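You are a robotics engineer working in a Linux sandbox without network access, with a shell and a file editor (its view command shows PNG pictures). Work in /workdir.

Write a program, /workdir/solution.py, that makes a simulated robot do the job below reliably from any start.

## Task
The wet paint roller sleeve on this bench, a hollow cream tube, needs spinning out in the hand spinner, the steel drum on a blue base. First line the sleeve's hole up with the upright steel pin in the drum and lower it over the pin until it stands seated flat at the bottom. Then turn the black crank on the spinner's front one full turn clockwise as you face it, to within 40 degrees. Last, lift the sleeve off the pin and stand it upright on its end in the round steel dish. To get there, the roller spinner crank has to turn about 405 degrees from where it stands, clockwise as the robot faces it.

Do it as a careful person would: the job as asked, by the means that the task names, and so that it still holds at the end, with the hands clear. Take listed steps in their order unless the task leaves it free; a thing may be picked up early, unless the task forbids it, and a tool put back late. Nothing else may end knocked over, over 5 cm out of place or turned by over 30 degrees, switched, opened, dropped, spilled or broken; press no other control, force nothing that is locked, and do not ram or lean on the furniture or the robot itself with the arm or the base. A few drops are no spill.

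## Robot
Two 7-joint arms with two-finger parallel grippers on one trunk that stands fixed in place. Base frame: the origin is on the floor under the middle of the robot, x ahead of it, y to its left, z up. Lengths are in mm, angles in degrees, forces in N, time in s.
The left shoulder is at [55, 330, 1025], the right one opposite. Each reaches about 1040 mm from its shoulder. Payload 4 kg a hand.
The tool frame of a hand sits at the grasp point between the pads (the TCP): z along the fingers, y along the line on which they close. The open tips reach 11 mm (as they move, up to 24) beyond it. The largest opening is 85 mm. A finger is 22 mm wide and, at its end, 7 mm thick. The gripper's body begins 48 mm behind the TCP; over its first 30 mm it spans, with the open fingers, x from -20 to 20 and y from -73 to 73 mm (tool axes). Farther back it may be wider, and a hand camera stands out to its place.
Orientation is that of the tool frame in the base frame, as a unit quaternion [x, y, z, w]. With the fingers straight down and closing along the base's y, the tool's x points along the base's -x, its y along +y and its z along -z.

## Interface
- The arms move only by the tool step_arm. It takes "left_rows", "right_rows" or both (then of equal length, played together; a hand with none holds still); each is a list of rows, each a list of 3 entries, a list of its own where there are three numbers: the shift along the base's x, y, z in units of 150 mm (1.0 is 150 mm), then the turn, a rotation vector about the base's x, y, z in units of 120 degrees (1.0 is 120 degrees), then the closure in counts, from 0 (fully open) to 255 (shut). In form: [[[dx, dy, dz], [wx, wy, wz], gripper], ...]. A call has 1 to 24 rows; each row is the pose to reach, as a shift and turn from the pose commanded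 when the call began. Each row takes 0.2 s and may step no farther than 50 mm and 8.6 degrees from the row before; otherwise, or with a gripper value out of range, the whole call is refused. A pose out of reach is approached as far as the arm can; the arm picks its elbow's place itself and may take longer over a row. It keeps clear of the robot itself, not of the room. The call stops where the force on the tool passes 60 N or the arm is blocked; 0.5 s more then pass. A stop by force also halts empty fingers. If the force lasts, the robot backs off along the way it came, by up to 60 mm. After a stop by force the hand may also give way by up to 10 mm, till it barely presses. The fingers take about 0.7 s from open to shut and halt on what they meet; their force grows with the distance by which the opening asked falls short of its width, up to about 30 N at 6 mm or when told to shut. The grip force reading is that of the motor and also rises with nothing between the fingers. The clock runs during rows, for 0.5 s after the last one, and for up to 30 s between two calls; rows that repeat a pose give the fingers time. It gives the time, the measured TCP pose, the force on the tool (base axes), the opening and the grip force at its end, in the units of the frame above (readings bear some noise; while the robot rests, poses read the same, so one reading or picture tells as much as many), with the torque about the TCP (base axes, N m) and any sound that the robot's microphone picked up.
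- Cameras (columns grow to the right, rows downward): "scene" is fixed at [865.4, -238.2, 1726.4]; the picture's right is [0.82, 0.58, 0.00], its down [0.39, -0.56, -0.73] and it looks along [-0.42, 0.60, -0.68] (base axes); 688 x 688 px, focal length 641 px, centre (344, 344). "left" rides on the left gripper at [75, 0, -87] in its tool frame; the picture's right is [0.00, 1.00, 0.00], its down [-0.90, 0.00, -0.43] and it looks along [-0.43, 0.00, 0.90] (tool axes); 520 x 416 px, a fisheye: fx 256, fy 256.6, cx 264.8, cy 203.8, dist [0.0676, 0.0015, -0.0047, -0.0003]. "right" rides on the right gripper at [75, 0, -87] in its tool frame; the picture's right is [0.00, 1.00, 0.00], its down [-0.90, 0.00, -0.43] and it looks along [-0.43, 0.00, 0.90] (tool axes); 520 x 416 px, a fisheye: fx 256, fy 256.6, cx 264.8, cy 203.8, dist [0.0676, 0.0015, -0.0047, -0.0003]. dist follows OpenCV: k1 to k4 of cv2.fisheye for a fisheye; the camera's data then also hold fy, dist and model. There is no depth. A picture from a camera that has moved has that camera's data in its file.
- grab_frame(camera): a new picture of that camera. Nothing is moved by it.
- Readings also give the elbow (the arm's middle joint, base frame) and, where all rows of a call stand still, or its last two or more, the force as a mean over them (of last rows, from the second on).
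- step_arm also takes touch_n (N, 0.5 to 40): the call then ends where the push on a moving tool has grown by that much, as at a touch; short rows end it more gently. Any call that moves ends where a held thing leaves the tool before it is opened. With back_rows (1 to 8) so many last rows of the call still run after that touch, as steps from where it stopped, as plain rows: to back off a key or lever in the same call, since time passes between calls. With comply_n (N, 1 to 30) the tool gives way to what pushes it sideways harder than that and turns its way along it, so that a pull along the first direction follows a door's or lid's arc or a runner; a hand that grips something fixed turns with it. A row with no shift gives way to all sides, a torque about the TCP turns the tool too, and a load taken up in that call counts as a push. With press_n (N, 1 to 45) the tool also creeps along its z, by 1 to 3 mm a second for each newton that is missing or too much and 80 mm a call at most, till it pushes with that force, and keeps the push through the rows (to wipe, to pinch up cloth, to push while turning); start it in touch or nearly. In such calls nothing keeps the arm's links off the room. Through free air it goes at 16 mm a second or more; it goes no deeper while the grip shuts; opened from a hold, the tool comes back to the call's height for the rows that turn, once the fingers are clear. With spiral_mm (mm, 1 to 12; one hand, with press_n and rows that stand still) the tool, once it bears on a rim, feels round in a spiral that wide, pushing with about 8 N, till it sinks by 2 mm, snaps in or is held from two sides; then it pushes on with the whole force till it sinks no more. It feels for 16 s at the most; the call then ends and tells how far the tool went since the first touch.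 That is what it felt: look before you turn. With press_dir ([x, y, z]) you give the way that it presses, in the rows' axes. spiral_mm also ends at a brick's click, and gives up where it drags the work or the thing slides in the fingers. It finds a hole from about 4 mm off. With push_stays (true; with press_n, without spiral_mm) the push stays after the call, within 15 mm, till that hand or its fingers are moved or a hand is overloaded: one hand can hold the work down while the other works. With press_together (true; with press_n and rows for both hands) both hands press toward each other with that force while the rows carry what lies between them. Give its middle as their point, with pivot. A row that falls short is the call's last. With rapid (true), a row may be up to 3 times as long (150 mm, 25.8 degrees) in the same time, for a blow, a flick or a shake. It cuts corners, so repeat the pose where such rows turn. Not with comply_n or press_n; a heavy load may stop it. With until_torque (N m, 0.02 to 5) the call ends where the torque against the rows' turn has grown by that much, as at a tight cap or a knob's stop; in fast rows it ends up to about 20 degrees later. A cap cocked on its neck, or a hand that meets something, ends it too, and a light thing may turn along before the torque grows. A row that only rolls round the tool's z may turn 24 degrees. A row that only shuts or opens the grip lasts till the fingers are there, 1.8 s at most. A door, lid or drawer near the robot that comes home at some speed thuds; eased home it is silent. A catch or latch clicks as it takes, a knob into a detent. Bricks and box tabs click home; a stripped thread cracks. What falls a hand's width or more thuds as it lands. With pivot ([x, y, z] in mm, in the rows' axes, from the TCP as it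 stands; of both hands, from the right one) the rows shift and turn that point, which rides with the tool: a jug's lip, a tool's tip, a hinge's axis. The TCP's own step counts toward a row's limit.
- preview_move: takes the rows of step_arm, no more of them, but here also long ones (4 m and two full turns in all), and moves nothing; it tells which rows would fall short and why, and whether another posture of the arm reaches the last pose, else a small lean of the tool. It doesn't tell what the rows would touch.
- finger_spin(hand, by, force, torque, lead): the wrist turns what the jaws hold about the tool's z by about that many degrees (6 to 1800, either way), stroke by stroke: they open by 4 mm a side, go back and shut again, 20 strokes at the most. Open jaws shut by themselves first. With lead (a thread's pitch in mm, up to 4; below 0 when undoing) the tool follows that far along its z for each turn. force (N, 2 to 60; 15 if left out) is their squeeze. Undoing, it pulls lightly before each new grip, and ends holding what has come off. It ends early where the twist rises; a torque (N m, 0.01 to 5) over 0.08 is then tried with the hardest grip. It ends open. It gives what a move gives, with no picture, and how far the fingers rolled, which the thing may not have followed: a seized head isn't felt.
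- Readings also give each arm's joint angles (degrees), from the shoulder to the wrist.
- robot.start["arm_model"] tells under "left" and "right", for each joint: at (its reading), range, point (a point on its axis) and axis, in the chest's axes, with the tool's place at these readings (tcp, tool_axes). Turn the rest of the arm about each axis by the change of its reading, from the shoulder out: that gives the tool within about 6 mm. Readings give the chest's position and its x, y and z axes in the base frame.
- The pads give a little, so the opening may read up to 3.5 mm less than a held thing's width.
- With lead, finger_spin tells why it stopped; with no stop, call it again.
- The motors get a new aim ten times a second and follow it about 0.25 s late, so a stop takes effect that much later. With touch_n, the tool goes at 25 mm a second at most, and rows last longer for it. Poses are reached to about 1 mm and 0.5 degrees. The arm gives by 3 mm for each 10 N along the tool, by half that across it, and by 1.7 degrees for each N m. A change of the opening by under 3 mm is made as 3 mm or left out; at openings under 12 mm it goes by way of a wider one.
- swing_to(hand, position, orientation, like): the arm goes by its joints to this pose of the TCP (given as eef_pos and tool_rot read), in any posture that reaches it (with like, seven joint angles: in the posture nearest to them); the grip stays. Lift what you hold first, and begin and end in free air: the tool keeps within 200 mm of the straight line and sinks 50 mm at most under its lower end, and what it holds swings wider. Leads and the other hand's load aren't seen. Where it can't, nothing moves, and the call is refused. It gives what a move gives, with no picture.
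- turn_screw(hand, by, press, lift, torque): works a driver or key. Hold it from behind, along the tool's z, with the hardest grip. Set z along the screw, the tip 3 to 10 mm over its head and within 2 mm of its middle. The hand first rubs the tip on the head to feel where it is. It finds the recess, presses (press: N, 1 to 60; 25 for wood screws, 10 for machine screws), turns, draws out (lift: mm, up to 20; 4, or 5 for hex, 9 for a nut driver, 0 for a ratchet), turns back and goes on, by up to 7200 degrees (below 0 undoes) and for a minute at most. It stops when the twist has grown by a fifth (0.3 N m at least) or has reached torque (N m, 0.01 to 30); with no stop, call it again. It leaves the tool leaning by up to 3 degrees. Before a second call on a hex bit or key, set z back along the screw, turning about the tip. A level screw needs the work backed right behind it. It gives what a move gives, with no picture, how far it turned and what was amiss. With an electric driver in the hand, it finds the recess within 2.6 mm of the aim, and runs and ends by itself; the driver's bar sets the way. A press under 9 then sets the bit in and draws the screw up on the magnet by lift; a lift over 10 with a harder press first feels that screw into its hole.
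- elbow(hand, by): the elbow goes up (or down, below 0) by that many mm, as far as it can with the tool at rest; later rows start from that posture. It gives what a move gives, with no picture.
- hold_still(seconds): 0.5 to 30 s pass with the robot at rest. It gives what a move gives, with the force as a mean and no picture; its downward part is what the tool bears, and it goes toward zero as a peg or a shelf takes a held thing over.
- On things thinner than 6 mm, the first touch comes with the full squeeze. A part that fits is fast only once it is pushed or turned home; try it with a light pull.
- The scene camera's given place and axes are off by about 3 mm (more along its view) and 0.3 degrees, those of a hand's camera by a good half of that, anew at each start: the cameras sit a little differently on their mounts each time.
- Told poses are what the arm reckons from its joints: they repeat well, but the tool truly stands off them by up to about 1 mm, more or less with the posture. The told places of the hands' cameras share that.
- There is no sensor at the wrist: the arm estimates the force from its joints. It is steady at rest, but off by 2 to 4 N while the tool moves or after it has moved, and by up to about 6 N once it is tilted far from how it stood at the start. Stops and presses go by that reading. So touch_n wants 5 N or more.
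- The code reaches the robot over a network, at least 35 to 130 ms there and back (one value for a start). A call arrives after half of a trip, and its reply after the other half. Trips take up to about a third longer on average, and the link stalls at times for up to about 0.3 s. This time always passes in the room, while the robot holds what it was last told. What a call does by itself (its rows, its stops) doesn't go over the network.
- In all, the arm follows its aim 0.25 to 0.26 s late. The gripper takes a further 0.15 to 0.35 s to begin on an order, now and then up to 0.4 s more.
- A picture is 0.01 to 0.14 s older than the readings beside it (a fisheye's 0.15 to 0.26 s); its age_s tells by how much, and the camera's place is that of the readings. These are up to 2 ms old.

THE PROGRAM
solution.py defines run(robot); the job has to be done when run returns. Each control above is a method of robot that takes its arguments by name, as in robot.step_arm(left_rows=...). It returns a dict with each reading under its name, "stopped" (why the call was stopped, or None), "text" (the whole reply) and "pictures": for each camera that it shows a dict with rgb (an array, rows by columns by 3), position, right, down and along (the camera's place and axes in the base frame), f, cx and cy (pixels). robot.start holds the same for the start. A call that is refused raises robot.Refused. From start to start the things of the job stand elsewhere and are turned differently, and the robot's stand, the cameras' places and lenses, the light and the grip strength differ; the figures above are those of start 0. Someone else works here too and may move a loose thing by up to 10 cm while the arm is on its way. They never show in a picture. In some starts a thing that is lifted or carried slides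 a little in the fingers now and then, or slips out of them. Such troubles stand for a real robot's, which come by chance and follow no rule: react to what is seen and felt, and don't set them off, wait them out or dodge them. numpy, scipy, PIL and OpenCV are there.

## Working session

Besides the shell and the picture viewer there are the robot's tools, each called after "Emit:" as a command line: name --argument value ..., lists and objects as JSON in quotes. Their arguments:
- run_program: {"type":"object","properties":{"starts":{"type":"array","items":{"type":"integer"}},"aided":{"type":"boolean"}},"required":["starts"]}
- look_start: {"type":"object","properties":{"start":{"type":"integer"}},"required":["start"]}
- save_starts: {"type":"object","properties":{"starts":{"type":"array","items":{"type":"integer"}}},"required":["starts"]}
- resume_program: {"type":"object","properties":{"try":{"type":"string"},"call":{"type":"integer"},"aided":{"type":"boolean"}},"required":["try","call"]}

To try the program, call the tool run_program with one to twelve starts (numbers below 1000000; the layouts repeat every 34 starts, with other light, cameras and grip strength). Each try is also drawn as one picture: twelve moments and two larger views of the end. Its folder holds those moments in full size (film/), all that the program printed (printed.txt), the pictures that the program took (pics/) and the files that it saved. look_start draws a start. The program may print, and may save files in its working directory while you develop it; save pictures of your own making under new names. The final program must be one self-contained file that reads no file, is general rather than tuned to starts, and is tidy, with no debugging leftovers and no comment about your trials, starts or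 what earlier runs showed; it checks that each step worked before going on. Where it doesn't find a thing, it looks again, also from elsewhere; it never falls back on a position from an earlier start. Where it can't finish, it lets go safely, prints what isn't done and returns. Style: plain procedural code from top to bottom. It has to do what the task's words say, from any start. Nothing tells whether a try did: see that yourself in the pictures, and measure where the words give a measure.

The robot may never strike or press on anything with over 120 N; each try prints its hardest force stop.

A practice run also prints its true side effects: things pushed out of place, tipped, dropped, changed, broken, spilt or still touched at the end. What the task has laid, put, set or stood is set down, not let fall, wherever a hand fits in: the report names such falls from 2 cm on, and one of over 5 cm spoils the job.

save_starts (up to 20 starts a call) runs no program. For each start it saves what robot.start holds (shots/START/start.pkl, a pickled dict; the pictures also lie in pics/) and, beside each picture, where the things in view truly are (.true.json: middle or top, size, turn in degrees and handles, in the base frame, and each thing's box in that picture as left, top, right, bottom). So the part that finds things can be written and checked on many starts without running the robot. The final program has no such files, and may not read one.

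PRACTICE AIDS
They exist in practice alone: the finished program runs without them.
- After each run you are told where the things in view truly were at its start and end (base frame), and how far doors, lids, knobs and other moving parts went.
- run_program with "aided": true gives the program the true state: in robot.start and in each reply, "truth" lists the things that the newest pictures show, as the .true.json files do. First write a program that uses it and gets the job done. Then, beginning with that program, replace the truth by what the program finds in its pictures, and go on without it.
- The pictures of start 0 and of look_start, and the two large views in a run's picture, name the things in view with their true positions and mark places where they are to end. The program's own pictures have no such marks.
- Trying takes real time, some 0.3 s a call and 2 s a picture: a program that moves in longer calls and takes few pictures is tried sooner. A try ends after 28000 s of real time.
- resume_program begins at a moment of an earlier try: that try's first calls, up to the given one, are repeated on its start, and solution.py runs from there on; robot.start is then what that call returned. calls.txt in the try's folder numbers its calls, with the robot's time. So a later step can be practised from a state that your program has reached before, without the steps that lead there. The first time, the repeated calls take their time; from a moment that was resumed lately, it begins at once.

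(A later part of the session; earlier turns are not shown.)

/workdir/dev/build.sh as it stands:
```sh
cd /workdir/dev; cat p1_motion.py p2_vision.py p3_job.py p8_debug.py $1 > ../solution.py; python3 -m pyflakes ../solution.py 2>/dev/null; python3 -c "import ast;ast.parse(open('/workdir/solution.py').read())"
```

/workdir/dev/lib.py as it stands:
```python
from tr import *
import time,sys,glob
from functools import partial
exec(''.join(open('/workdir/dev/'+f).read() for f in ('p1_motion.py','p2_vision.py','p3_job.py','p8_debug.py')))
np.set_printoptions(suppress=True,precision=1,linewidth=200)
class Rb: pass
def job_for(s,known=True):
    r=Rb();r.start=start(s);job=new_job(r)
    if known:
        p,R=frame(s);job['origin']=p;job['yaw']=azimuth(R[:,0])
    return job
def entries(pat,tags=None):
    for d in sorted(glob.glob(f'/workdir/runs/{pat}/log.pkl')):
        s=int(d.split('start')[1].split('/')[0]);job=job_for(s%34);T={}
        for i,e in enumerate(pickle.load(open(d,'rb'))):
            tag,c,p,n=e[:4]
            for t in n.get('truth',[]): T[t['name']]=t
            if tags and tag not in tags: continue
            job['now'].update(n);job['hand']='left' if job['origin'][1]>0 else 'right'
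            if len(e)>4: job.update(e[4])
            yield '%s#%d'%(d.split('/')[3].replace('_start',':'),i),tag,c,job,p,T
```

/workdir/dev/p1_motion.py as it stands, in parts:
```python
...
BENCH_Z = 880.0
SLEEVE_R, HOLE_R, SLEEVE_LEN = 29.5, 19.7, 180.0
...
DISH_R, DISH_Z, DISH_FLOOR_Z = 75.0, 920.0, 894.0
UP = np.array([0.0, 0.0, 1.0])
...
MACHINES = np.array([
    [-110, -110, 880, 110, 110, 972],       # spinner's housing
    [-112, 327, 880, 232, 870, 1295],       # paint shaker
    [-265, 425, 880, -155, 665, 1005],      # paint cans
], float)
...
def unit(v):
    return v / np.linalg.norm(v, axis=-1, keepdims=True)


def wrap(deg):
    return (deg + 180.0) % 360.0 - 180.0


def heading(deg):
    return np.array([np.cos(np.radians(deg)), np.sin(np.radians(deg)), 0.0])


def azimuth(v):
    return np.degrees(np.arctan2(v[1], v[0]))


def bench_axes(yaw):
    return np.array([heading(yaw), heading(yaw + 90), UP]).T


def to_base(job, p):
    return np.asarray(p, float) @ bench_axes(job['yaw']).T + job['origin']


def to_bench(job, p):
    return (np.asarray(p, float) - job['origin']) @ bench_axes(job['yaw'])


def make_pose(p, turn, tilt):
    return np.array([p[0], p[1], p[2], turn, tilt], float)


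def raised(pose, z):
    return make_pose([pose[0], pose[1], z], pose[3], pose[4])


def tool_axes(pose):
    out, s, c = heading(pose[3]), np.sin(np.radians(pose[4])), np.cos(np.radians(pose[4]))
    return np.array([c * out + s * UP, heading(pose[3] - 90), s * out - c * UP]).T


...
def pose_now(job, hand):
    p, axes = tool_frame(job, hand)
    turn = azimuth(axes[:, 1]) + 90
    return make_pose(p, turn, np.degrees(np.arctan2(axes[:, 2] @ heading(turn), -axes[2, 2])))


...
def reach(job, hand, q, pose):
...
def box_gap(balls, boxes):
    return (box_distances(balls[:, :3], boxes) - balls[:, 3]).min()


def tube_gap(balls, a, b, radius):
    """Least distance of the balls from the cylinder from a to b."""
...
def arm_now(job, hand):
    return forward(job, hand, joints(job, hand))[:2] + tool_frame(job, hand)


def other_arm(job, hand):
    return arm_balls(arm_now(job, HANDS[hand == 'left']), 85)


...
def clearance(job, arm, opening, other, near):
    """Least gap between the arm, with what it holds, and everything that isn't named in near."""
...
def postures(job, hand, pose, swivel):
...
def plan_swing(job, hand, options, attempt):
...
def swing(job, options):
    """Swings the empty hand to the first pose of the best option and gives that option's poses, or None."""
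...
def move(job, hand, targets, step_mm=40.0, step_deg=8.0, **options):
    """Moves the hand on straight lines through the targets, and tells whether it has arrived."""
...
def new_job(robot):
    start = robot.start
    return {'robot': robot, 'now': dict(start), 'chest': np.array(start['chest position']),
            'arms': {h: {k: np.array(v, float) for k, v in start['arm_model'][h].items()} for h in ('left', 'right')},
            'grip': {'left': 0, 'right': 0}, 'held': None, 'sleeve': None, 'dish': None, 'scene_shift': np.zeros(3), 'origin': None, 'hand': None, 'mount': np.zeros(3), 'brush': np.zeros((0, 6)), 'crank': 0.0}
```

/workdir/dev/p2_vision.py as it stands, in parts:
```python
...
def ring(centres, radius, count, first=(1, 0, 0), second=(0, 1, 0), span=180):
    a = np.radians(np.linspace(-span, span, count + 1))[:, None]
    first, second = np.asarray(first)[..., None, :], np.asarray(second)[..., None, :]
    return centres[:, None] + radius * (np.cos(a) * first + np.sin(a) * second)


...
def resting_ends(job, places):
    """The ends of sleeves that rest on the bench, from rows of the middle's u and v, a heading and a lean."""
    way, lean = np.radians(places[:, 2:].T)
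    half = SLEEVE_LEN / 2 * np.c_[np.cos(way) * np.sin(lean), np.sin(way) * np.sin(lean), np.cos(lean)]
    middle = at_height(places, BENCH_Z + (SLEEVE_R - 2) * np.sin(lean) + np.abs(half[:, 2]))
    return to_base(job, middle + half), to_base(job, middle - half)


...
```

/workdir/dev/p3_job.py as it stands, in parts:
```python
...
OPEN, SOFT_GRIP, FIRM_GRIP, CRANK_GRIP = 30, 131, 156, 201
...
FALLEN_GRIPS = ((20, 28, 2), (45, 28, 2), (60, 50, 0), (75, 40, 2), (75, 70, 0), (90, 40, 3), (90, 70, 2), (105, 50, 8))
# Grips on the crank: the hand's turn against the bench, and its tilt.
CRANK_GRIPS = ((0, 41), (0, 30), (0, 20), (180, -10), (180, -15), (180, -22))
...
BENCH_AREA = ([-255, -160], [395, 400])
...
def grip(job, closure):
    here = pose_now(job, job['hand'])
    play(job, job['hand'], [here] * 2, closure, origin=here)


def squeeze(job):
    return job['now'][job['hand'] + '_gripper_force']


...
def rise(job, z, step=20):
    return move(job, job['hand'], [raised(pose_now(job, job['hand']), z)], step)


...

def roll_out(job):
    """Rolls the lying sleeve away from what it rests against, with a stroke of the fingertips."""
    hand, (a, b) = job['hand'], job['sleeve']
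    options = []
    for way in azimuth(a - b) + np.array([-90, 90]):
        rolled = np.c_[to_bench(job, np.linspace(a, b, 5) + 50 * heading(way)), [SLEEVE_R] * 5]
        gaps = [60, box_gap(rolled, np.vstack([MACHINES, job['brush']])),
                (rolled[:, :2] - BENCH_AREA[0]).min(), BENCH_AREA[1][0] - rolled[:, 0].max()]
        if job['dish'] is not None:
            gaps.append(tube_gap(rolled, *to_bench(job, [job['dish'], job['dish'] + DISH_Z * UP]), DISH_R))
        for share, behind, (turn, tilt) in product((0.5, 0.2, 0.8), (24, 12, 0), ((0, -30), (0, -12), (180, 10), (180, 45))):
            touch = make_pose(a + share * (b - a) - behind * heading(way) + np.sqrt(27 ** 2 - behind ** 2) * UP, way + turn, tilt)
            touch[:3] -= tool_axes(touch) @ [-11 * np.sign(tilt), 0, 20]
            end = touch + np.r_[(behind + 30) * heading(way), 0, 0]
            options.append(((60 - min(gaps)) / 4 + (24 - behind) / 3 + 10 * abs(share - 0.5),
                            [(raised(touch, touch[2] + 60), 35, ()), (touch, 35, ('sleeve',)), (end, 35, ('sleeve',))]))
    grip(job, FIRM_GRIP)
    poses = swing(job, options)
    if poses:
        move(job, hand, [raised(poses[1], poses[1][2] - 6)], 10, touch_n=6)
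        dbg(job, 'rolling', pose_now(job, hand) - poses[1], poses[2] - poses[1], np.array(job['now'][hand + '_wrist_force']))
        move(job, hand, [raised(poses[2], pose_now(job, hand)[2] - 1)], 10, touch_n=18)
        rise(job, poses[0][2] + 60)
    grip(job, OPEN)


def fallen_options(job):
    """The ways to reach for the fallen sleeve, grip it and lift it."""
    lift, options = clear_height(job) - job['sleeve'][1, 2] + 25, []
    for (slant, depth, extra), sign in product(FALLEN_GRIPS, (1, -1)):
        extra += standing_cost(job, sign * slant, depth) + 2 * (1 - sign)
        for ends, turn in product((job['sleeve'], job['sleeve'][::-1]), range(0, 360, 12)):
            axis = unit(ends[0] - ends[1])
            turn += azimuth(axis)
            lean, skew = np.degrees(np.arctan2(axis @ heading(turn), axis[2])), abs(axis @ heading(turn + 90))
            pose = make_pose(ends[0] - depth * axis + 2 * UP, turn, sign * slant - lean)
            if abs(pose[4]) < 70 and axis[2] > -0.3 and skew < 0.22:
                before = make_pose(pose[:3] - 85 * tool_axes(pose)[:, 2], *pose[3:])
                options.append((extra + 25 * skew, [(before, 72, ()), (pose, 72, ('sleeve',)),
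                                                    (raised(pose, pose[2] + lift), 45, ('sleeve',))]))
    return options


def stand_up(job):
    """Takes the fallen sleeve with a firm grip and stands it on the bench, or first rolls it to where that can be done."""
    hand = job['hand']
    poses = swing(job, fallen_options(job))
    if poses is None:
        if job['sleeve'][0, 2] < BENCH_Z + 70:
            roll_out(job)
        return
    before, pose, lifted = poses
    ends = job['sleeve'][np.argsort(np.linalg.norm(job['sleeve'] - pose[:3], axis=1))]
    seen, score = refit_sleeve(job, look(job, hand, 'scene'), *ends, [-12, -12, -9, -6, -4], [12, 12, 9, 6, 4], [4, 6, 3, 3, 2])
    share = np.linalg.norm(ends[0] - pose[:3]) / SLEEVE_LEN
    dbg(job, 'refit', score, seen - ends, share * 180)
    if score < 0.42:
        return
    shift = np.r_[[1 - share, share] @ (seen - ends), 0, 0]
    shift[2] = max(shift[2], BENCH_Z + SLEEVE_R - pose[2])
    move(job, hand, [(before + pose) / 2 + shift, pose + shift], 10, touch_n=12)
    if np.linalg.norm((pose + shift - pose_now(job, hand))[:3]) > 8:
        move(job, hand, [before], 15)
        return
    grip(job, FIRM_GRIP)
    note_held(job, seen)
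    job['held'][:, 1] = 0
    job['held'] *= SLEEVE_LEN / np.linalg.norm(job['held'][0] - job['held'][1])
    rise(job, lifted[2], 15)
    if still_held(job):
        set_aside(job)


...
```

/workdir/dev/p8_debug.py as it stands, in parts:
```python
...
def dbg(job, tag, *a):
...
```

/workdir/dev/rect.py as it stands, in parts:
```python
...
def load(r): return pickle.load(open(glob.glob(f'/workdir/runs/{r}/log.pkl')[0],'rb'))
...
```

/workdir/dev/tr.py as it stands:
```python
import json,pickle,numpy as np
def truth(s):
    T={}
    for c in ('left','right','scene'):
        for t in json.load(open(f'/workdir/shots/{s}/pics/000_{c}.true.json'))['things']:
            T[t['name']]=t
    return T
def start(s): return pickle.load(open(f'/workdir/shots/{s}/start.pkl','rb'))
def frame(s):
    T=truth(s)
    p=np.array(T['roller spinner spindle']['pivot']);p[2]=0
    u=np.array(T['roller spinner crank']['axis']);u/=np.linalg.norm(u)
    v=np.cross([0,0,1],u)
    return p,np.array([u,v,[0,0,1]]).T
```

```bash
cd /workdir/dev; cat t_grip.py; cat > t_why.py <<'EOF'
from lib import *
E=list(entries('020_start33',['search']))
name,tag,c,job,p,T=E[-1]
job['brush']=np.array([[315,70,880,390,225,960.]])
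print(to_bench(job,job['sleeve']))
hand=job['hand'];other=other_arm(job,hand)
t=time.time();O=fallen_options(job);print(len(O),time.time()-t)
for extra,legs in O:
    P=legs[1][0]
    r=[]
    for sw in (0,-20,20,-40,40,-60,60):
        for q,arm in postures(job,hand,P,sw): r.append(clearance(job,arm,72,other,('sleeve',)))
    print('%.1f'%extra,to_bench(job,P[:3]),round(wrap(P[3]-job['yaw'])),round(P[4]),np.round(r))
EOF
python3 t_why.py
```

```text
from lib import *
rows=[]
for pat in sys.argv[1:]:
  prev=None
  for name,tag,c,job,p,T in entries(pat):
    if c=='scene': continue
    S=T.get('wet roller sleeve')
    if tag=='still_held' and prev and prev[0]=='see_top':
        pose=pose_now(job,c);n=job['now']
        rows.append(((prev[1]-pose[3])%180,name,prev[2],round(pose[4]),n[c+'_gripper_width'],n[c+'_gripper_force'],round(S['centre'][2]+90-pose[2]),prev[3]))
    if S: prev=(tag,S['yaw'],S['tilt'],((np.array(S['centre'])+90*UP-tool_frame(job,c)[0])@bench_axes(pose_now(job,c)[3])).round(1))
for r in sorted(rows,key=lambda r:r[0]): print('%.0f'%r[0],*r[1:])
[[  82.9  102.6 1042.4]
 [  38.4  181.8  887. ]]
80 0.645643949508667
2.0 [  76.   114.9 1020.2] -61 -10 []
4.6 [  76.   114.9 1020.2] -49 -10 []
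7.1 [  76.   114.9 1020.2] -37 -8 []
7.1 [  76.   114.9 1020.2] 95 48 []
4.6 [  76.   114.9 1020.2] 107 50 []
2.0 [  76.   114.9 1020.2] 119 50 []
4.6 [  76.   114.9 1020.2] 131 50 []
7.1 [  76.   114.9 1020.2] 143 48 []
7.1 [  76.   114.9 1020.2] -85 -8 []
4.6 [  76.   114.9 1020.2] -73 -10 []
6.0 [  76.   114.9 1020.2] -61 -50 []
8.6 [  76.   114.9 1020.2] -49 -50 []
11.1 [  76.   114.9 1020.2] -37 -48 []
11.1 [  76.   114.9 1020.2] 95 8 []
8.6 [  76.   114.9 1020.2] 107 10 []
6.0 [  76.   114.9 1020.2] 119 10 []
8.6 [  76.   114.9 1020.2] 131 10 []
11.1 [  76.   114.9 1020.2] 143 8 []
11.1 [  76.   114.9 1020.2] -85 -48 []
8.6 [  76.   114.9 1020.2] -73 -50 []
2.0 [  76.   114.9 1020.2] -61 15 []
4.6 [  76.   114.9 1020.2] -49 15 []
7.1 [  76.   114.9 1020.2] -37 17 [-29. -29. -30. -30. -29. -29. -30. -30. -29. -29. -30. -30. -29. -29.]
7.1 [  76.   114.9 1020.2] -85 17 []
4.6 [  76.   114.9 1020.2] -73 15 []
11.1 [  76.   114.9 1020.2] 95 -17 []
8.6 [  76.   114.9 1020.2] 107 -15 []
6.0 [  76.   114.9 1020.2] 119 -15 []
8.6 [  76.   114.9 1020.2] 131 -15 []
11.1 [  76.   114.9 1020.2] 143 -17 [-29. -29. -30. -30. -29. -29. -30. -30. -29. -29. -30. -30. -29. -29.]
0.0 [  70.6  124.6 1001.2] -61 30 []
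2.6 [  70.6  124.6 1001.2] -49 30 [-8. -8. -8. -8. -8. -8. -8. -8. -8. -8. -8. -8. -8. -8.]
5.1 [  70.6  124.6 1001.2] -37 32 [-16. -16. -16. -16. -16. -16. -16. -16. -16. -16. -16. -16. -16. -16.]
5.1 [  70.6  124.6 1001.2] -85 32 []
2.6 [  70.6  124.6 1001.2] -73 30 []
9.1 [  70.6  124.6 1001.2] 95 -32 []
6.6 [  70.6  124.6 1001.2] 107 -30 []
4.0 [  70.6  124.6 1001.2] 119 -30 []
6.6 [  70.6  124.6 1001.2] 131 -30 [-8. -8. -8. -8. -8. -8. -8. -8. -8. -8. -8. -8. -8. -8.]
9.1 [  70.6  124.6 1001.2] 143 -32 [-16. -16. -16. -16. -16. -16. -16. -16. -16. -16. -16. -16. -16. -16.]
2.0 [  73.   120.2 1009.9] -61 45 [-45. -45. -45. -45. -45. -45. -46. -46. -44. -44. -46. -47. -44. -44.]
4.6 [  73.   120.2 1009.9] -49 45 [-17. -17. -19. -19. -16. -16. -21. -21. -15. -15. -23. -23. -15. -15.]
7.1 [  73.   120.2 1009.9] -37 47 [-17. -17. -17. -17. -17. -17. -17. -17. -17. -17. -17. -17. -17.]
7.1 [  73.   120.2 1009.9] -85 47 []
4.6 [  73.   120.2 1009.9] -73 45 []
11.5 [  73.   120.2 1009.9] 95 -47 []
8.9 [  73.   120.2 1009.9] 107 -45 []
6.3 [  73.   120.2 1009.9] 119 -45 [-45. -45. -45. -46. -45. -45. -46. -46. -44. -44. -46. -46. -44. -44.]
8.9 [  73.   120.2 1009.9] 131 -45 [-17. -17. -19. -19. -16. -16. -21. -21. -15. -15. -23. -23. -15. -15.]
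11.5 [  73.   120.2 1009.9] 143 -47 [-17. -17. -17. -17. -17. -17. -17. -17. -17. -17. -17. -17. -17.]
0.5 [ 65.6 133.4 984. ] -61 45 [-57. -57. -58. -58. -57. -57. -58. -58. -56. -56. -59. -59. -56. -56.]
3.1 [ 65.6 133.4 984. ] -49 45 [-29. -29. -31. -32. -27. -27. -34. -34. -27. -27. -36. -36. -27. -27.]
5.6 [ 65.6 133.4 984. ] -37 47 [-5. -5. -5. -5. -5. -5. -5. -5. -5. -7. -7. -5. -5.]
5.6 [ 65.6 133.4 984. ] -85 47 []
3.1 [ 65.6 133.4 984. ] -73 45 []
9.6 [ 65.6 133.4 984. ] 95 -47 []
7.1 [ 65.6 133.4 984. ] 107 -45 []
4.5 [ 65.6 133.4 984. ] 119 -45 [-57. -57. -58. -58. -57. -57. -58. -58. -56. -56. -59. -59. -56. -56.]
7.1 [ 65.6 133.4 984. ] 131 -45 [-29. -29. -31. -31. -27. -27. -34. -34. -27. -27. -36. -36. -27. -27.]
9.6 [ 65.6 133.4 984. ] 143 -47 [-5. -5. -5. -5. -5. -5. -5. -5. -5. -7. -7. -5. -5.]
3.2 [  73.   120.2 1009.9] -61 60 [-81. -81. -82. -82. -81. -81. -83. -83. -81. -81. -83. -81. -81.]
5.9 [  73.   120.2 1009.9] -49 60 [-38. -38. -40. -40. -37. -37. -43. -43. -37. -37. -47. -38. -37.]
8.4 [  73.   120.2 1009.9] -37 62 [-14. -14. -14. -14. -14. -14. -14. -14. -14. -14. -14. -14. -14.]
8.4 [  73.   120.2 1009.9] -85 62 []
5.9 [  73.   120.2 1009.9] -73 60 []
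12.6 [  73.   120.2 1009.9] 95 -62 []
10.1 [  73.   120.2 1009.9] 107 -60 []
7.5 [  73.   120.2 1009.9] 119 -60 [-81. -81. -82. -82. -81. -81. -82. -82. -81. -81. -83. -81. -81.]
10.1 [  73.   120.2 1009.9] 131 -60 [-38. -38. -40. -40. -37. -37. -43. -43. -37. -37. -47. -38. -37.]
12.6 [  73.   120.2 1009.9] 143 -62 [-14. -14. -14. -14. -14. -14. -14. -14. -14. -14. -14. -14. -14.]
4.2 [ 65.6 133.4 984. ] -61 60 [-80. -80. -81. -81. -80. -79. -83. -83. -79. -79. -85. -80. -80.]
6.8 [ 65.6 133.4 984. ] -49 60 [-47. -47. -45. -45. -49. -49. -44. -44. -49. -49. -47. -48. -48.]
9.3 [ 65.6 133.4 984. ] -37 62 [-6. -5. -3. -3. -7. -7. -3. -3. -6. -6. -5. -4. -4.]
9.3 [ 65.6 133.4 984. ] -85 62 []
6.8 [ 65.6 133.4 984. ] -73 60 []
19.4 [ 65.6 133.4 984. ] 95 -62 []
16.9 [ 65.6 133.4 984. ] 107 -60 []
14.3 [ 65.6 133.4 984. ] 119 -60 [-80. -80. -81. -81. -79. -79. -83. -83. -79. -79. -85. -80. -80.]
16.9 [ 65.6 133.4 984. ] 131 -60 [-47. -47. -45. -45. -49. -49. -44. -44. -49. -49. -47. -48. -48.]
19.4 [ 65.6 133.4 984. ] 143 -62 [-5. -5. -3. -3. -7. -6. -3. -3. -6. -6. -4. -4. -4.]
```

```bash
cd /workdir/dev; python3 -c "import mujoco" 2>&1 | tail -1
python3 - <<'EOF'
s=open('p3_job.py').read()
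i=s.index("def roll_out(job):"); j=s.index("def fallen_options(job):")
s=s[:i]+'''def nudge_options(job):
    """The ways to stroke across the fallen sleeve; the best ones take it toward free room and within easy reach."""
    (a, b), shoulder, options = job['sleeve'], arm_now(job, job['hand'])[0][1], []
    for way in azimuth(a - b) + np.array([-90, 90]):
        moved = np.linspace(a, b, 5) + 50 * heading(way)
        balls = np.c_[to_bench(job, moved), [SLEEVE_R] * 5]
        gaps = [60, box_gap(balls, np.vstack([MACHINES, job['brush']])),
                (balls[:, :2] - BENCH_AREA[0]).min(), BENCH_AREA[1][0] - balls[:, 0].max()]
        if job['dish'] is not None:
            gaps.append(tube_gap(balls, *to_bench(job, [job['dish'], job['dish'] + DISH_Z * UP]), DISH_R))
        cost = (60 - min(gaps)) / 4 + max(0, np.linalg.norm(moved[2] - shoulder) - 700) / 10
        for share, behind, (turn, tilt) in product((0.5, 0.2, 0.8), (24, 12, 0), NUDGE_GRIPS):
            touch = a + share * (b - a) - behind * heading(way) + np.sqrt(27 ** 2 - behind ** 2) * UP
            touch = make_pose(touch, way + turn, tilt)
            touch[:3] -= tool_axes(touch) @ [-11 * np.sign(tilt), 0, 20]
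            end = touch + np.r_[(behind + 30) * heading(way), 0, 0]
            options.append((cost + (24 - behind) / 3 + 10 * abs(share - 0.5) + (a[2] - touch[2]) / 15,
                            [(raised(touch, max(touch[2], a[2]) + 60), 35, ()), (touch, 35, ('sleeve',)), (end, 35, ('sleeve',))]))
    return options


def nudge(job):
    """Moves the fallen sleeve away from what it rests against, with a stroke of the fingertips."""
    hand = job['hand']
    grip(job, FIRM_GRIP)
    poses = swing(job, nudge_options(job))
    if poses:
        move(job, hand, [raised(poses[1], poses[1][2] - 6)], 10, touch_n=6)
        dbg(job, 'rolling', pose_now(job, hand) - poses[1], poses[2] - poses[1], np.array(job['now'][hand + '_wrist_force']))
        move(job, hand, [raised(poses[2], pose_now(job, hand)[2] - 1)], 10, touch_n=18)
        rise(job, poses[0][2] + 60)
    grip(job, OPEN)


'''+s[j:]
s=s.replace('''        if job['sleeve'][0, 2] < BENCH_Z + 70:
            roll_out(job)
''','''        nudge(job)
''')
s=s.replace("# Grips on the crank:","NUDGE_GRIPS = ((0, -30), (0, -12), (180, 10), (180, 45), (0, 20), (0, 45))\nSKEW = 0.22\n# Grips on the crank:")
s=s.replace("skew < 0.22","skew < SKEW")
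open('p3_job.py','w').write(s)
EOF
cat > t_cover.py <<'EOF'
import os;os.environ['OMP_NUM_THREADS']='1';os.environ['OPENBLAS_NUM_THREADS']='1'
import lib
from lib import *
from multiprocessing import Pool
def sample_pose(job,rng,kind):
    boxes=np.vstack([MACHINES,job['brush']]);boxes[1,1]=330;boxes[0,5]=970;d=to_bench(job,job['dish'])
    while 1:
        lean=90 if kind=='lie' else rng.uniform(22,62)
        place=np.array([[rng.uniform(-200,280),rng.uniform(-30,300),rng.uniform(0,360),lean]])
        a,b=[to_bench(job,e[0]) for e in resting_ends(job,place)]
        ax=unit(a-b);e1=unit(np.cross(ax,UP));e2=np.cross(ax,e1)
        P=ring(np.linspace(a,b,13),27,12,e1,e2);B=lambda P:np.c_[P.reshape(-1,3),np.zeros(P.size//3)]
        def gap(P): return min(box_gap(B(P),boxes),tube_gap(B(P),880*UP,1110*UP,95),tube_gap(B(P),d,d+920*UP,75))
        if gap(P)<0 or min(a[0],b[0])<-280: continue
        if kind=='lie': return a,b
        if gap(P[:6])<4 and gap(P[:6]+6*unit(ax*[1,1,0]))<gap(P[:6])-3*np.cos(np.radians(lean))-1.5: return a,b
def one(k):
    rng=np.random.default_rng(k);s=k%34;kind=('lie','lean')[k//34%2]
    job=job_for(s);hand=job['hand']='left' if job['origin'][1]>0 else 'right'
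    job['dish']=np.array(truth(s)['steel parts dish']['centre'])*[1,1,0];job['brush']=np.array([[315,70,880,390,225,960.]])
    lib.other_arm=lambda j,h:np.array([[0,0,5000,1.]])
    a,b=sample_pose(job,rng,kind);job['sleeve']=to_base(job,[a,b])
    for turn in (15,30,0,45,60,-15,-30):
        Q=postures(job,hand,make_pose(to_base(job,[0,150,1280]),job['yaw']+turn,41),0)
        if Q: break
    q,arm=Q[0];job['now'].update({hand+'_joint angles':q,hand+'_eef_pos':arm[2],hand+'_tool_rot':Rotation.from_matrix(arm[3]).as_quat()})
    t=time.time();plan=plan_swing(job,hand,fallen_options(job),0);res='grip'
    if plan and abs(unit(job['sleeve'][0]-job['sleeve'][1])@tool_axes(plan[1][1])[:,1])>0.22: res='skew'
    if not plan:
        plan=plan_swing(job,hand,nudge_options(job),0);res='nudge' if plan else 'NONE'
    return kind,res,'%d s%d sh%s %s %s %s %s t%.0f'%(k,s,to_bench(job,arm[0][1])[:2].round(),res,a.round(),b.round(),(plan[1][2]-plan[1][1])[:3]@bench_axes(job['yaw']) if res=='nudge' else '',time.time()-t),time.time()-t
if __name__=='__main__':
    lib.SKEW=float(sys.argv[2])
    with Pool() as p: R=p.map(one,range(int(sys.argv[1])),1)
    import collections;print(sorted(collections.Counter((r[0],r[1]) for r in R).items()),'tmax',max(r[3] for r in R))
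    for r in R:
        if r[1] in sys.argv[3:]: print(r[2])
EOF
time python3 t_cover.py 136 0.22; time python3 t_cover.py 136 0.42 nudge NONE
```

```text
[(('lean', 'NONE'), 18), (('lean', 'grip'), 35), (('lean', 'nudge'), 15), (('lie', 'NONE'), 13), (('lie', 'grip'), 41), (('lie', 'nudge'), 14)] tmax 7.2016685009002686
[(('lean', 'NONE'), 17), (('lean', 'grip'), 26), (('lean', 'nudge'), 13), (('lean', 'skew'), 12), (('lie', 'NONE'), 13), (('lie', 'grip'), 38), (('lie', 'nudge'), 11), (('lie', 'skew'), 6)] tmax 7.875567674636841
4 s4 sh[-616.  -25.] NONE [-28. 281. 908.] [150. 255. 908.]  t2
9 s9 sh[-616.  -75.] NONE [146.  10. 908.] [289. 119. 908.]  t1
11 s11 sh[-616.  -75.] nudge [-211.   81.  908.] [-66. 188. 908.] [-17.9  24.1   0. ] t5
12 s12 sh[-397.  454.] nudge [125. -52. 908.] [299.  -6. 908.] [-13.9  52.2   0. ] t2
13 s13 sh[-499. -135.] nudge [308. -18. 908.] [238. 147. 908.] [-49.7 -21.    0. ] t2
17 s17 sh[-398.  453.] nudge [121.  -9. 908.] [290.  55. 908.] [ 19.2 -50.5   0. ] t2
24 s24 sh[-616.  -75.] NONE [215. -91. 908.] [224.  88. 908.]  t1
25 s25 sh[-616.  -75.] NONE [341. 292. 908.] [211. 168. 908.]  t1
27 s27 sh[-396.  205.] NONE [-219.  122.  908.] [-171.  -51.  908.]  t7
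28 s28 sh[-616.  -75.] NONE [-228.   66.  908.] [-141.  -92.  908.]  t3
31 s31 sh[-499.  355.] nudge [192. -87. 908.] [276.  72. 908.] [-37.1  19.6   0. ] t2
33 s33 sh[-616.  -75.] nudge [190. 235. 908.] [136.  63. 908.] [28.7 -8.9  0. ] t2
37 s3 sh[-398. -134.] NONE [-110.  -52. 1023.] [-225.   13.  900.]  t4
38 s4 sh[-616.  -25.] NONE [ 117.  -29. 1046.] [216. -28. 895.]  t1
39 s5 sh[-451.   63.] NONE [-115.    4. 1025.] [-244.   12.  900.]  t5
40 s6 sh[-451.   63.] nudge [  92.  106. 1037.] [198.  65. 897.] [15.1 39.2  0. ] t3
41 s7 sh[-401.   63.] NONE [-113.   20. 1014.] [-237.   86.  901.]  t4
43 s9 sh[-616.  -75.] nudge [ 30. 116. 996.] [ 58. 268. 904.] [-53.1   9.8   0. ] t2
45 s11 sh[-616.  -75.] nudge [-122.   14. 1055.] [-183.  -28.  891.] [-17.   24.7   0. ] t8
46 s12 sh[-397.  454.] nudge [ 115.    5. 1005.] [240.  85. 903.] [ 29.3 -45.4   0. ] t2
47 s13 sh[-499. -135.] nudge [ 124.   86. 1036.] [106. 199. 898.] [53.3  8.5  0. ] t2
50 s16 sh[-394.  353.] NONE [ -99.   89. 1028.] [-207.   26.  899.]  t5
51 s17 sh[-398.  453.] NONE [-117.   27. 1029.] [-237.   -2.  899.]  t5
52 s18 sh[-616.  -75.] nudge [-123.    2. 1053.] [-193.   44.  892.] [-15.6 -25.6   0. ] t8
59 s25 sh[-616.  -75.] NONE [322. 214. 996.] [211. 107. 904.]  t1
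60 s26 sh[-449.  305.] NONE [-121.   13. 1031.] [-182.  119.  899.]  t5
61 s27 sh[-396.  205.] nudge [ 162.  303. 1002.] [287. 220. 903.] [-23.3 -35.    0. ] t2
62 s28 sh[-616.  -75.] NONE [ 328.  154. 1002.] [199. 231. 903.]  t1
67 s33 sh[-616.  -75.] NONE [  96.   91. 1024.] [171. 197. 900.]  t1
70 s2 sh[-345.  204.] nudge [-57. 290. 908.] [ 22. 128. 908.] [37.8 18.4  0. ] t4
71 s3 sh[-398. -134.] nudge [ 83. 280. 908.] [263. 286. 908.] [  1. -30.   0.] t3
72 s4 sh[-616.  -25.] NONE [213.  62. 908.] [ 192. -117.  908.]  t1
76 s8 sh[-448.  404.] NONE [-186.   69.  908.] [-212. -109.  908.]  t4
77 s9 sh[-616.  -75.] nudge [181. 242. 908.] [174.  62. 908.] [54.  -2.1  0. ] t1
79 s11 sh[-616.  -75.] NONE [321. -48. 908.] [162.  35. 908.]  t1
82 s14 sh[-403.  114.] nudge [297. 340. 908.] [261. 164. 908.] [-41.1   8.5   0. ] t3
86 s18 sh[-616.  -75.] NONE [186.  64. 908.] [335. -38. 908.]  t1
88 s20 sh[-616.  -75.] NONE [224. 155. 908.] [304.  -7. 908.]  t1
92 s24 sh[-616.  -75.] NONE [-152.  106.  908.] [-207.  -66.  908.]  t3
99 s31 sh[-499.  355.] nudge [-47. 150. 908.] [133. 163. 908.] [-3.1 41.9  0. ] t4
101 s33 sh[-616.  -75.] NONE [272.   1. 908.] [233. 176. 908.]  t1
103 s1 sh[-398. -135.] nudge [ 120.   21. 1051.] [188.  75. 893.] [ 33.3 -42.5   0. ] t4
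106 s4 sh[-616.  -25.] NONE [-114.  -34. 1017.] [-236.   30.  901.]  t4
109 s7 sh[-401.   63.] NONE [-115.  -20. 1000.] [-250.   50.  903.]  t4
113 s11 sh[-616.  -75.] NONE [  74.  108. 1024.] [178. 187. 900.]  t1
116 s14 sh[-403.  114.] NONE [-112.  -14. 1010.] [-255.    6.  902.]  t4
117 s15 sh[-397.  155.] NONE [-114.   20. 1013.] [-254.   42.  902.]  t5
119 s17 sh[-398.  453.] nudge [112.  83. 998.] [265.  70. 903.] [ -4.3 -53.8   0. ] t2
121 s19 sh[-402.   63.] nudge [-115.   88.  996.] [-268.  113.  904.] [ 4.8 29.6  0. ] t6
123 s21 sh[-398.  355.] nudge [ 191.  307. 1025.] [273. 207. 900.] [-41.7 -34.3   0. ] t1
124 s22 sh[-400.   14.] NONE [ -99.   66. 1042.] [-204.   73.  896.]  t6
127 s25 sh[-616.  -75.] nudge [155. 314. 993.] [133. 159. 904.] [-53.5   7.7   0. ] t1
133 s31 sh[-499.  355.] nudge [ 138.  312. 1007.] [197. 178. 902.] [-49.4 -21.8   0. ] t2
135 s33 sh[-616.  -75.] NONE [ 116.   17. 1036.] [231.  10. 898.]  t1
real	2m43.730s
user	5m19.703s
sys	0m0.257s

real	2m56.002s
user	5m48.478s
sys	0m0.260s
```

```bash
cd /workdir/dev; python3 -c "import mujoco;print(mujoco.__version__)"; python3 - <<'EOF'
from lib import *
o=[]
for s in range(34):
    job=job_for(s);T=truth(s);h='left' if job['origin'][1]>0 else 'right'
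    o.append('%d sh%s sl%s di%s'%(s,*[to_bench(job,p)[:2].round().astype(int) for p in (arm_now(job,h)[0][1],T['wet roller sleeve']['centre'],T['steel parts dish']['centre'])]))
for a,b in zip(o[::2],o[1::2]): print(a.ljust(48),b)
EOF
grep -h -E "DROP|LOST" ../runs/0{09,10,11,14,15,20}*/out.txt | cut -d' ' -f2- | tr '\n' ' ' | sed 's/DROP/\nDROP/g; s/| true//g' | cut -c1-200
```

```text
3.10.0
0 sh[-406  455] sl[274 165] di[-101  243]        1 sh[-400 -136] sl[ 45 261] di[-187  331]
2 sh[-348  195] sl[ 74 253] di[-133  194]        3 sh[-400 -136] sl[ 86 252] di[-190  242]
4 sh[-613  -22] sl[157 189] di[-175  200]        5 sh[-451   63] sl[-45 221] di[-212  184]
6 sh[-453   63] sl[189 131] di[-189  250]        7 sh[-403   63] sl[271  91] di[-177  274]
8 sh[-449  406] sl[-21 262] di[-180  280]        9 sh[-613  -70] sl[-92 258] di[-219  184]
10 sh[-400   64] sl[139 223] di[-148  220]       11 sh[-613  -68] sl[117 261] di[-191  239]
12 sh[-398  447] sl[115 159] di[-167  229]       13 sh[-501 -136] sl[ 46 289] di[-182  264]
14 sh[-400  115] sl[109 272] di[-94 218]         15 sh[-397  155] sl[ 94 160] di[-140  203]
16 sh[-394  353] sl[145 287] di[-176  214]       17 sh[-406  454] sl[156 269] di[-148  240]
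18 sh[-613  -70] sl[ 59 291] di[-151  255]       19 sh[-399   64] sl[ 48 252] di[-164  246]
20 sh[-623  -71] sl[215 181] di[-177  203]       21 sh[-399  347] sl[194  13] di[-11 236]
22 sh[-399   15] sl[185 113] di[-111  220]       23 sh[-398  123] sl[116 246] di[-195  276]
24 sh[-623  -70] sl[-74 276] di[-209  278]       25 sh[-613  -70] sl[ 78 216] di[-163  225]
26 sh[-447  301] sl[109 264] di[-151  215]       27 sh[-397  205] sl[100 235] di[-158  234]
28 sh[-623  -71] sl[-24 253] di[-176  241]       29 sh[-399  115] sl[131 166] di[-28 202]
30 sh[-400   64] sl[216 127] di[-132  207]       31 sh[-498  347] sl[195  62] di[-224  235]
32 sh[-401   63] sl[235 147] di[-140  221]       33 sh[-623  -71] sl[ -4 162] di[-162  253]
LOST  [117.4 260.3 970.0] 0 LOST  [119.4 258.3 970.0] 1 LOST  [157.4 259.5 970.0] 0 LOST  [290.0 49.8 907.0] 90 
DROP 5 16 [121.1 198.3 1148.4] LOST  [225.4 291.9 907.0] 90 
DROP 1 14 [115.7 159.0 1065.6] LOST  [116.2 160.6 970.0] 0 
DROP 5 14 [99.5 138.4 1148.5] LOST  [232.9 130.4 925.0] 78 
DROP 1 19 [17.8 221.7 1089.4] LOST  [139.4 242.0 907.0] 90 
DROP 7 16 [65.3 150.2 1147.4] LOST  [201.8 153.0 907.0] 90    if 
DROPS[0] >= 4: raise SystemError('enough') 
DROP 6 14 [67.6 115.6 1148.1] LOST  [81.3 135.9 974.0] 20 
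DROP 9 18 [-49.3 57.3 1159.6] LOST  [-89.0 241.1 907.0] 90 
DROP 12 20 [52.6 86.2 1148.5] LOST  [130.3 236.7 907.0] 90 
DROP 9 16 [39.4 102.0 1148.4] LOST  [70.8 237.5 962.0] 134 
DROP 9 20 [41.0 215.8 1072.7] LOST  [51.2 226.0 970.0] 180 
DROP 7 12 [7.6 53.4 1146.4] LOST  [69.6 223.4 907.0] 90 
DROP 5 14 [80.5 137.0 1148.0] LOST  [79.4 143.9 971.0] 32 
DROP 1 20 [188.4 187.6 1025.2] LOST  [196.1 202.6 970.0] 1 LOST  [197.0 214.6 971.0] 2 LOST  [198.0 223.6 970.0] 0 LOST  [201.9 228.7 970.0] 0 LOST  [200.9 237.7 970.0] 0 
DROP 4 16 [75.2 169.2 1091.5] LOST  [137.8 246.3 965.0] 42 
DROP 7 17 [14.4 143.1 1161.6] LOST  [137.8 155.3 907.0] 90 
DROP 12 17 [32.4 46.0 1148.5] LOST  [-177.0 86.3 959.0] 129 
DROP 11 14 [0.5 0.1 1147.7] LOST  [27.1 51.0 1090.0] 172 
DROP 13 17 [160.2 227.6 1101.2] LOST  [281.4 256.8 909.0] 90 
DROP 6 17 [29.5 134.4 1163.6] LOST  [76.5 226.1 907.0] 90 
DROP 1 18 [-82.4 184.2 1039.7] LOST  [-134.2 124.9 928.0] 77 
DROP 6 15 [-36.6 170.2 1147.4] LOST  [86.6 230.4 907.0] 90 
DROP 3 15 [-48.3 226.1 1120.2] LOST  [68.2 269.2 907.0] 90 LOST  [138.5 224.0 907.0] 90 LOST  [10.6 172.6 970.0] 0 LOST  [58.9 141.1 972.0] 30 
```

```bash
cd /workdir/dev; cat > t_dropsim.py <<'EOF'
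from lib import *
import mujoco,collections
def model(d):
    G=[]
    def box(b): b=np.array(b,float)/1000;G.append('<geom type="box" pos="%f %f %f" size="%f %f %f"/>'%(*(b[:3]+b[3:])/2,*(b[3:]-b[:3])/2))
    def cyl(x,y,r,z0,z1): G.append('<geom type="cylinder" pos="%f %f %f" size="%f %f"/>'%(x/1e3,y/1e3,(z0+z1)/2e3,r/1e3,(z1-z0)/2e3))
    def wall(x,y,r,z0,z1):
        for a in np.arange(24)*15: G.append('<geom type="box" pos="%f %f %f" size="0.002 %f %f" euler="0 0 %d"/>'%((x+r*np.cos(np.radians(a)))/1e3,(y+r*np.sin(np.radians(a)))/1e3,(z0+z1)/2e3,r*0.135/1e3,(z1-z0)/2e3,a))
    for b in ([-280,-187,800,420,2000,880],[-150,-130,880,150,130,888],[-110,-110,880,110,110,970],[-112,330,880,232,870,1295],[410,-2000,0,600,2000,2500],[325,80,880,385,220,930],[-207,-53,1006,-130,-31,1028],[-145,-18,957,-110,18,993]): box(b)
    cyl(0,0,13,970,1128);cyl(0,0,35,970,1002);wall(0,0,93,970,1110);cyl(*d[:2],66,880,894);wall(*d[:2],72,886,920)
    return mujoco.MjModel.from_xml_string('<mujoco><option timestep="0.002" cone="elliptic"/><default><geom solref="0.006 0.7" friction="0.7 0.005 0.0006" condim="6"/></default><worldbody>%s<body><freejoint/><inertial pos="0 0 0" mass="0.1" diaginertia="3e-4 3e-4 6e-5"/><geom type="cylinder" size="0.028 0.09"/></body></worldbody></mujoco>'%''.join(G))
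out=[];C=collections.Counter()
for s in range(34):
    job=job_for(s);T=truth(s);rng=np.random.default_rng(s)
    sl,di=[to_bench(job,T[n]['centre']) for n in ('wet roller sleeve','steel parts dish')]
    m=model(di)
    for k in range(12):
        if k<9: P=np.array([[*sl[:2],930],[*(sl[:2]+rng.normal(0,15,2)),1150],[0,0,1150]])
        else: P=np.array([[0,0,1150],[*di[:2],1150],[*di[:2],960]])
        Q=np.vstack([np.linspace(a,b,int(np.linalg.norm(b-a))) for a,b in zip(P,P[1:])]);i=rng.integers(len(Q)-3)
        if np.linalg.norm(Q[i,:2])<8: continue
        D=mujoco.MjData(m);D.qpos[:3]=(Q[i]+90*UP)/1e3;D.qpos[3:]=unit(np.r_[1,rng.normal(0,0.01,3)]);D.qvel[:3]=0.15*unit(Q[i+2]-Q[i]);D.qvel[3:]=rng.normal(0,0.25,3)
        mujoco.mj_step(m,D,2500)
        c=D.qpos[:3]*1e3;ax=D.xmat[1].reshape(3,3)[:,2];ax=ax*np.sign(ax[2]+1e-9);lean=np.degrees(np.arccos(ax[2]))
        kind='floor' if c[2]<870 else 'drumtop' if c[2]>1125 else 'drum' if np.linalg.norm(c[:2])<95 else 'up' if lean<8 else 'lie' if lean>72 else 'lean'
        C[(k<9,kind)]+=1;out.append((s,k<9,kind,c+90*ax,c-90*ax))
pickle.dump(out,open('drops.pkl','wb'));print(sorted(C.items()))
EOF
time python3 t_dropsim.py
python3 - <<'EOF'
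s=open('/workdir/dev/t_cover.py').read()
s=s.replace("rng=np.random.default_rng(k);s=k%34;kind=('lie','lean')[k//34%2]","s,first,kind,a,b=DR[k]")
s=s.replace("a,b=sample_pose(job,rng,kind);","")
s=s.replace("def one(k):","DR=[d for d in pickle.load(open('drops.pkl','rb')) if d[2] not in ('up','floor')]\ndef one(k):")
s=s.replace("range(int(sys.argv[1]))","range(0,len(DR),int(sys.argv[1]))")
open('/workdir/dev/t_cover.py','w').write(s)
EOF
time python3 t_cover.py 1 0.42 NONE
```

```text
[((False, 'drum'), 6), ((False, 'drumtop'), 2), ((False, 'floor'), 28), ((False, 'lean'), 7), ((False, 'lie'), 52), ((False, 'up'), 3), ((True, 'drum'), 13), ((True, 'drumtop'), 11), ((True, 'floor'), 17), ((True, 'lean'), 28), ((True, 'lie'), 204), ((True, 'up'), 32)]
[(('drum', 'grip'), 17), (('drum', 'nudge'), 2), (('drumtop', 'grip'), 10), (('drumtop', 'skew'), 3), (('lean', 'NONE'), 5), (('lean', 'grip'), 18), (('lean', 'nudge'), 5), (('lean', 'skew'), 7), (('lie', 'NONE'), 10), (('lie', 'grip'), 154), (('lie', 'nudge'), 55), (('lie', 'skew'), 37)] tmax 8.88654899597168
41 s4 sh[-616.  -25.] NONE [304. 308. 908.] [281. 130. 908.]  t1
62 s6 sh[-451.   63.] NONE [374. 198. 987.] [215. 182. 905.]  t2
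105 s11 sh[-616.  -75.] NONE [310. 267. 908.] [260.  94. 908.]  t1
107 s11 sh[-616.  -75.] NONE [ 383. -171.  908.] [341.   4. 908.]  t1
108 s11 sh[-616.  -75.] NONE [306. 116. 908.] [171. 235. 908.]  t1
167 s17 sh[-398.  453.] NONE [373. 317. 908.] [195. 289. 908.]  t2
194 s20 sh[-616.  -75.] NONE [288.  94. 908.] [364. -69. 908.]  t1
195 s20 sh[-616.  -75.] NONE [379. 199. 993.] [222. 192. 904.]  t1
201 s20 sh[-616.  -75.] NONE [-209.  -18. 1007.] [-132.  129.  937.]  t4
233 s24 sh[-616.  -75.] NONE [282. 150. 908.] [311. -27. 908.]  t1
266 s28 sh[-616.  -75.] NONE [295. 118. 908.] [305. -62. 908.]  t1
268 s28 sh[-616.  -75.] NONE [308. 246. 908.] [221.  89. 908.]  t1
294 s31 sh[-499.  355.] NONE [347. 175. 968.] [181. 145. 906.]  t2
298 s31 sh[-499.  355.] NONE [  94.   89. 1046.] [192.  83. 895.]  t2
305 s32 sh[-402.   63.] NONE [210. 291. 908.] [380. 351. 908.]  t2
real	0m18.025s
user	0m18.038s
sys	0m0.073s

real	6m56.917s
user	13m45.692s
sys	0m0.413s
```

```bash
cd /workdir/dev; grep -A4 rolling ../runs/015_start9/out.txt | cut -c1-120; grep -B3 rolling ../runs/015_start9/out.txt | grep sleeve| cut -c1-120;  grep -E " 4[89]\.| 5[0-4]\." ../runs/020_start26/calls.txt; cat > p9_exp.py <<'EOF'

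def run(robot):
    global dbg
    dbg = lambda *a: None
    job = new_job(robot)
    hand = job['hand'] = 'left'
    job['grip'][hand] = SOFT_GRIP
    p0 = pose_now(job, hand)
    def S(): return {t['name']: t for t in job['now'].get('truth', [])}['wet roller sleeve']
    def st(tag): return '%s foot %.0f d%.0f w%.1f/%.0f F%.0f' % (tag, S()['centre'][2] - 90, S()['centre'][2] + 90 - pose_now(job, hand)[2], job['now'][hand + '_gripper_width'], squeeze(job), job['now'][hand + '_wrist_force'][2])
    for plan in ((7, 16, 16, -9, 10), (7, -9, 7, 7), (7, -9, 12, 12), (7, 25, 25), (7, 12, -9, 12, 12), (12, -9, 12, -9, 12)):
        out = []
        for a in plan:
            if a > 0: move(job, hand, [raised(p0, 1148)], 10, touch_n=a)
            else: grip(job, job['grip'][hand] + a)
            out.append(st(a))
        print(*out, sep=' | ')
        grip(job, OPEN); move(job, hand, [raised(p0, 1157)]); grip(job, SOFT_GRIP + 1); move(job, hand, [raised(p0, 1250)], 20)
EOF
sh build.sh p9_exp.py
```

```text
182 rolling [0.2 0.5 -2.4 -360.0 0.4] [-35.0 -23.3 0.0 0.0 0.0] [1.0 0.3 4.8]
189 brush [180.0 70.0 880.0 265.0 225.0 960.0]
189 sleeve [71.4 219.8 908.6] 89.7 (0.07 0.37 0.38 0.59 0.24 0.59 0.21) | true [70.7 220.2 907.0] 90
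189 swing None
200 swing ((29.2 20 20 2) 34.7 45.0)
--
208 rolling [0.7 0.0 -2.6 -360.2 0.3] [-44.7 -30.3 0.0 0.0 0.0] [1.2 1.1 1.4]
216 brush [180.0 70.0 880.0 270.0 225.0 960.0]
216 sleeve [40.6 191.9 907.7] 89.9 (0.08 0.33 0.30 0.53 0.16 0.53 0.21) | true [40.1 191.9 907.0] 90
216 swing ((11.2 12 19 2) 153.8 -14.9)
235 refit 0.61 [0.1 0.0 0.2 0.1 -0.1 -0.1] 70.0
164 sleeve [87.9 229.2 909.6] 89.9 (0.11 0.40 0.37 0.61 0.30 0.61 0.36) | true [86.6 230.4 907.0] 90
29 48.0 s grab_frame
30 53.9 s step_arm
```

Emit:
resume_program --try "020_start26" --call 29 --aided true

```text
start 26: the program ran to its end; ended at 135 s after 50 calls; force stops 0; side effects: roller sleeve is still touched; picture: runs/023_start26/film.png
truly, at the start (base frame, mm): wet roller sleeve middle [483.0, 701.0, 970.0], turned 159.0 degrees; roller spinner spindle floor top [593.0, 437.0, 1002.0], turned -45.0 degrees; roller spinner crank middle [502.0, 313.0, 999.0], turned to -45.0 degrees (shut 0.0, open 360.0); steel parts dish middle [334.0, 482.0, 901.0], turned 130.0 degrees; paint shaker timer dial middle [232.0, 621.0, 1160.0], turned to 0.0 degrees (shut 0.0, open 240.0); paint shaker stop button middle [257.0, 610.0, 1070.0], slid to -0.0 (shut 0.0, open 4.0); roller spinner spindle middle [593.0, 437.0, 1039.0], turned to -180.0 degrees (shut 0.0, open 360.0); paint shaker start button middle [222.0, 646.0, 1070.0], slid to -0.0 (shut 0.0, open 4.0)
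truly, at the end (base frame, mm): wet roller sleeve middle [593.0, 436.0, 1182.0], turned 82.0 degrees; roller spinner spindle floor top [593.0, 437.0, 1002.0], turned -45.0 degrees; roller spinner crank middle [500.0, 314.0, 1000.0], turned to -49.4 degrees (shut 0.0, open 360.0); steel parts dish middle [334.0, 482.0, 901.0], turned 130.0 degrees; roller spinner spindle middle [593.0, 437.0, 1039.0], turned to -197.7 degrees (shut 0.0, open 360.0); paint shaker timer dial middle [232.0, 621.0, 1160.0], turned to 0.0 degrees (shut 0.0, open 240.0)
truly, parts that move: roller spinner crank turns from 0 (shut) to 360 (open) degrees: -45 at the start, -49.5 to -45 on the way, -49.4 at the end; paint shaker timer dial turns from 0 (shut) to 240 (open) degrees: 0 at the start, 0 to 0 on the way, 0 at the end; paint shaker stop button slides from 0 (shut) to 4 (open) mm: -0 at the start, -0 to -0 on the way, -0 at the end; roller spinner spindle turns from 0 (shut) to 360 (open) degrees: -180 at the start, -197.9 to -180 on the way, -197.7 at the end; paint shaker start button slides from 0 (shut) to 4 (open) mm: -0 at the start, -0 to -0 on the way, -0 at the end; paint shaker cradle slides from -12 (shut) to 12 (open) mm: -0 at the start, -0 to -0 on the way, -0 at the end; paint shaker handle turns from 0 (shut) to 1440 (open) degrees: 0 at the start, 0 to 0 on the way, 0 at the end; paint shaker door turns from 0 (shut) to 110 (open) degrees: 0 at the start, 0 to 0 on the way, 0 at the end
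7 foot 1027 d23 w45.2/15 F-4 | 16 foot 1014 d23 w46.0/18 F-11 | 16 foot 1010 d23 w46.0/19 F-9 | -9 foot 1010 d23 w46.4/7 F2 | 10 foot 1002 d23 w46.8/8 F3
7 foot 1040 d19 w43.6/12 F-6 | -9 foot 1041 d19 w43.6/11 F-1 | 7 foot 1040 d19 w43.6/11 F-1 | 7 foot 1028 d19 w44.4/14 F-2
7 foot 1046 d20 w43.6/10 F0 | -9 foot 1045 d20 w43.2/9 F-0 | 12 foot 1002 d23 w46.0/7 F-1 | 12 foot 1003 d24 w45.6/6 F0
7 foot 1017 d22 w43.2/10 F-2 | 25 foot 1002 d22 w44.4/14 F18 | 25 foot 1002 d30 w44.8/16 F25
7 foot 1020 d39 w42.8/7 F-0 | 12 foot 1009 d39 w43.6/10 F5 | -9 foot 1008 d39 w43.2/11 F5 | 12 foot 1007 d39 w43.6/11 F6 | 12 foot 1007 d40 w43.6/10 F3
12 foot 1002 d23 w44.0/10 F3 | -9 foot 1002 d23 w44.0/11 F2 | 12 foot 1002 d24 w43.6/10 F1 | -9 foot 1002 d24 w47.6/3 F1 | 12 foot 1002 d25 w47.2/3 F-1
```

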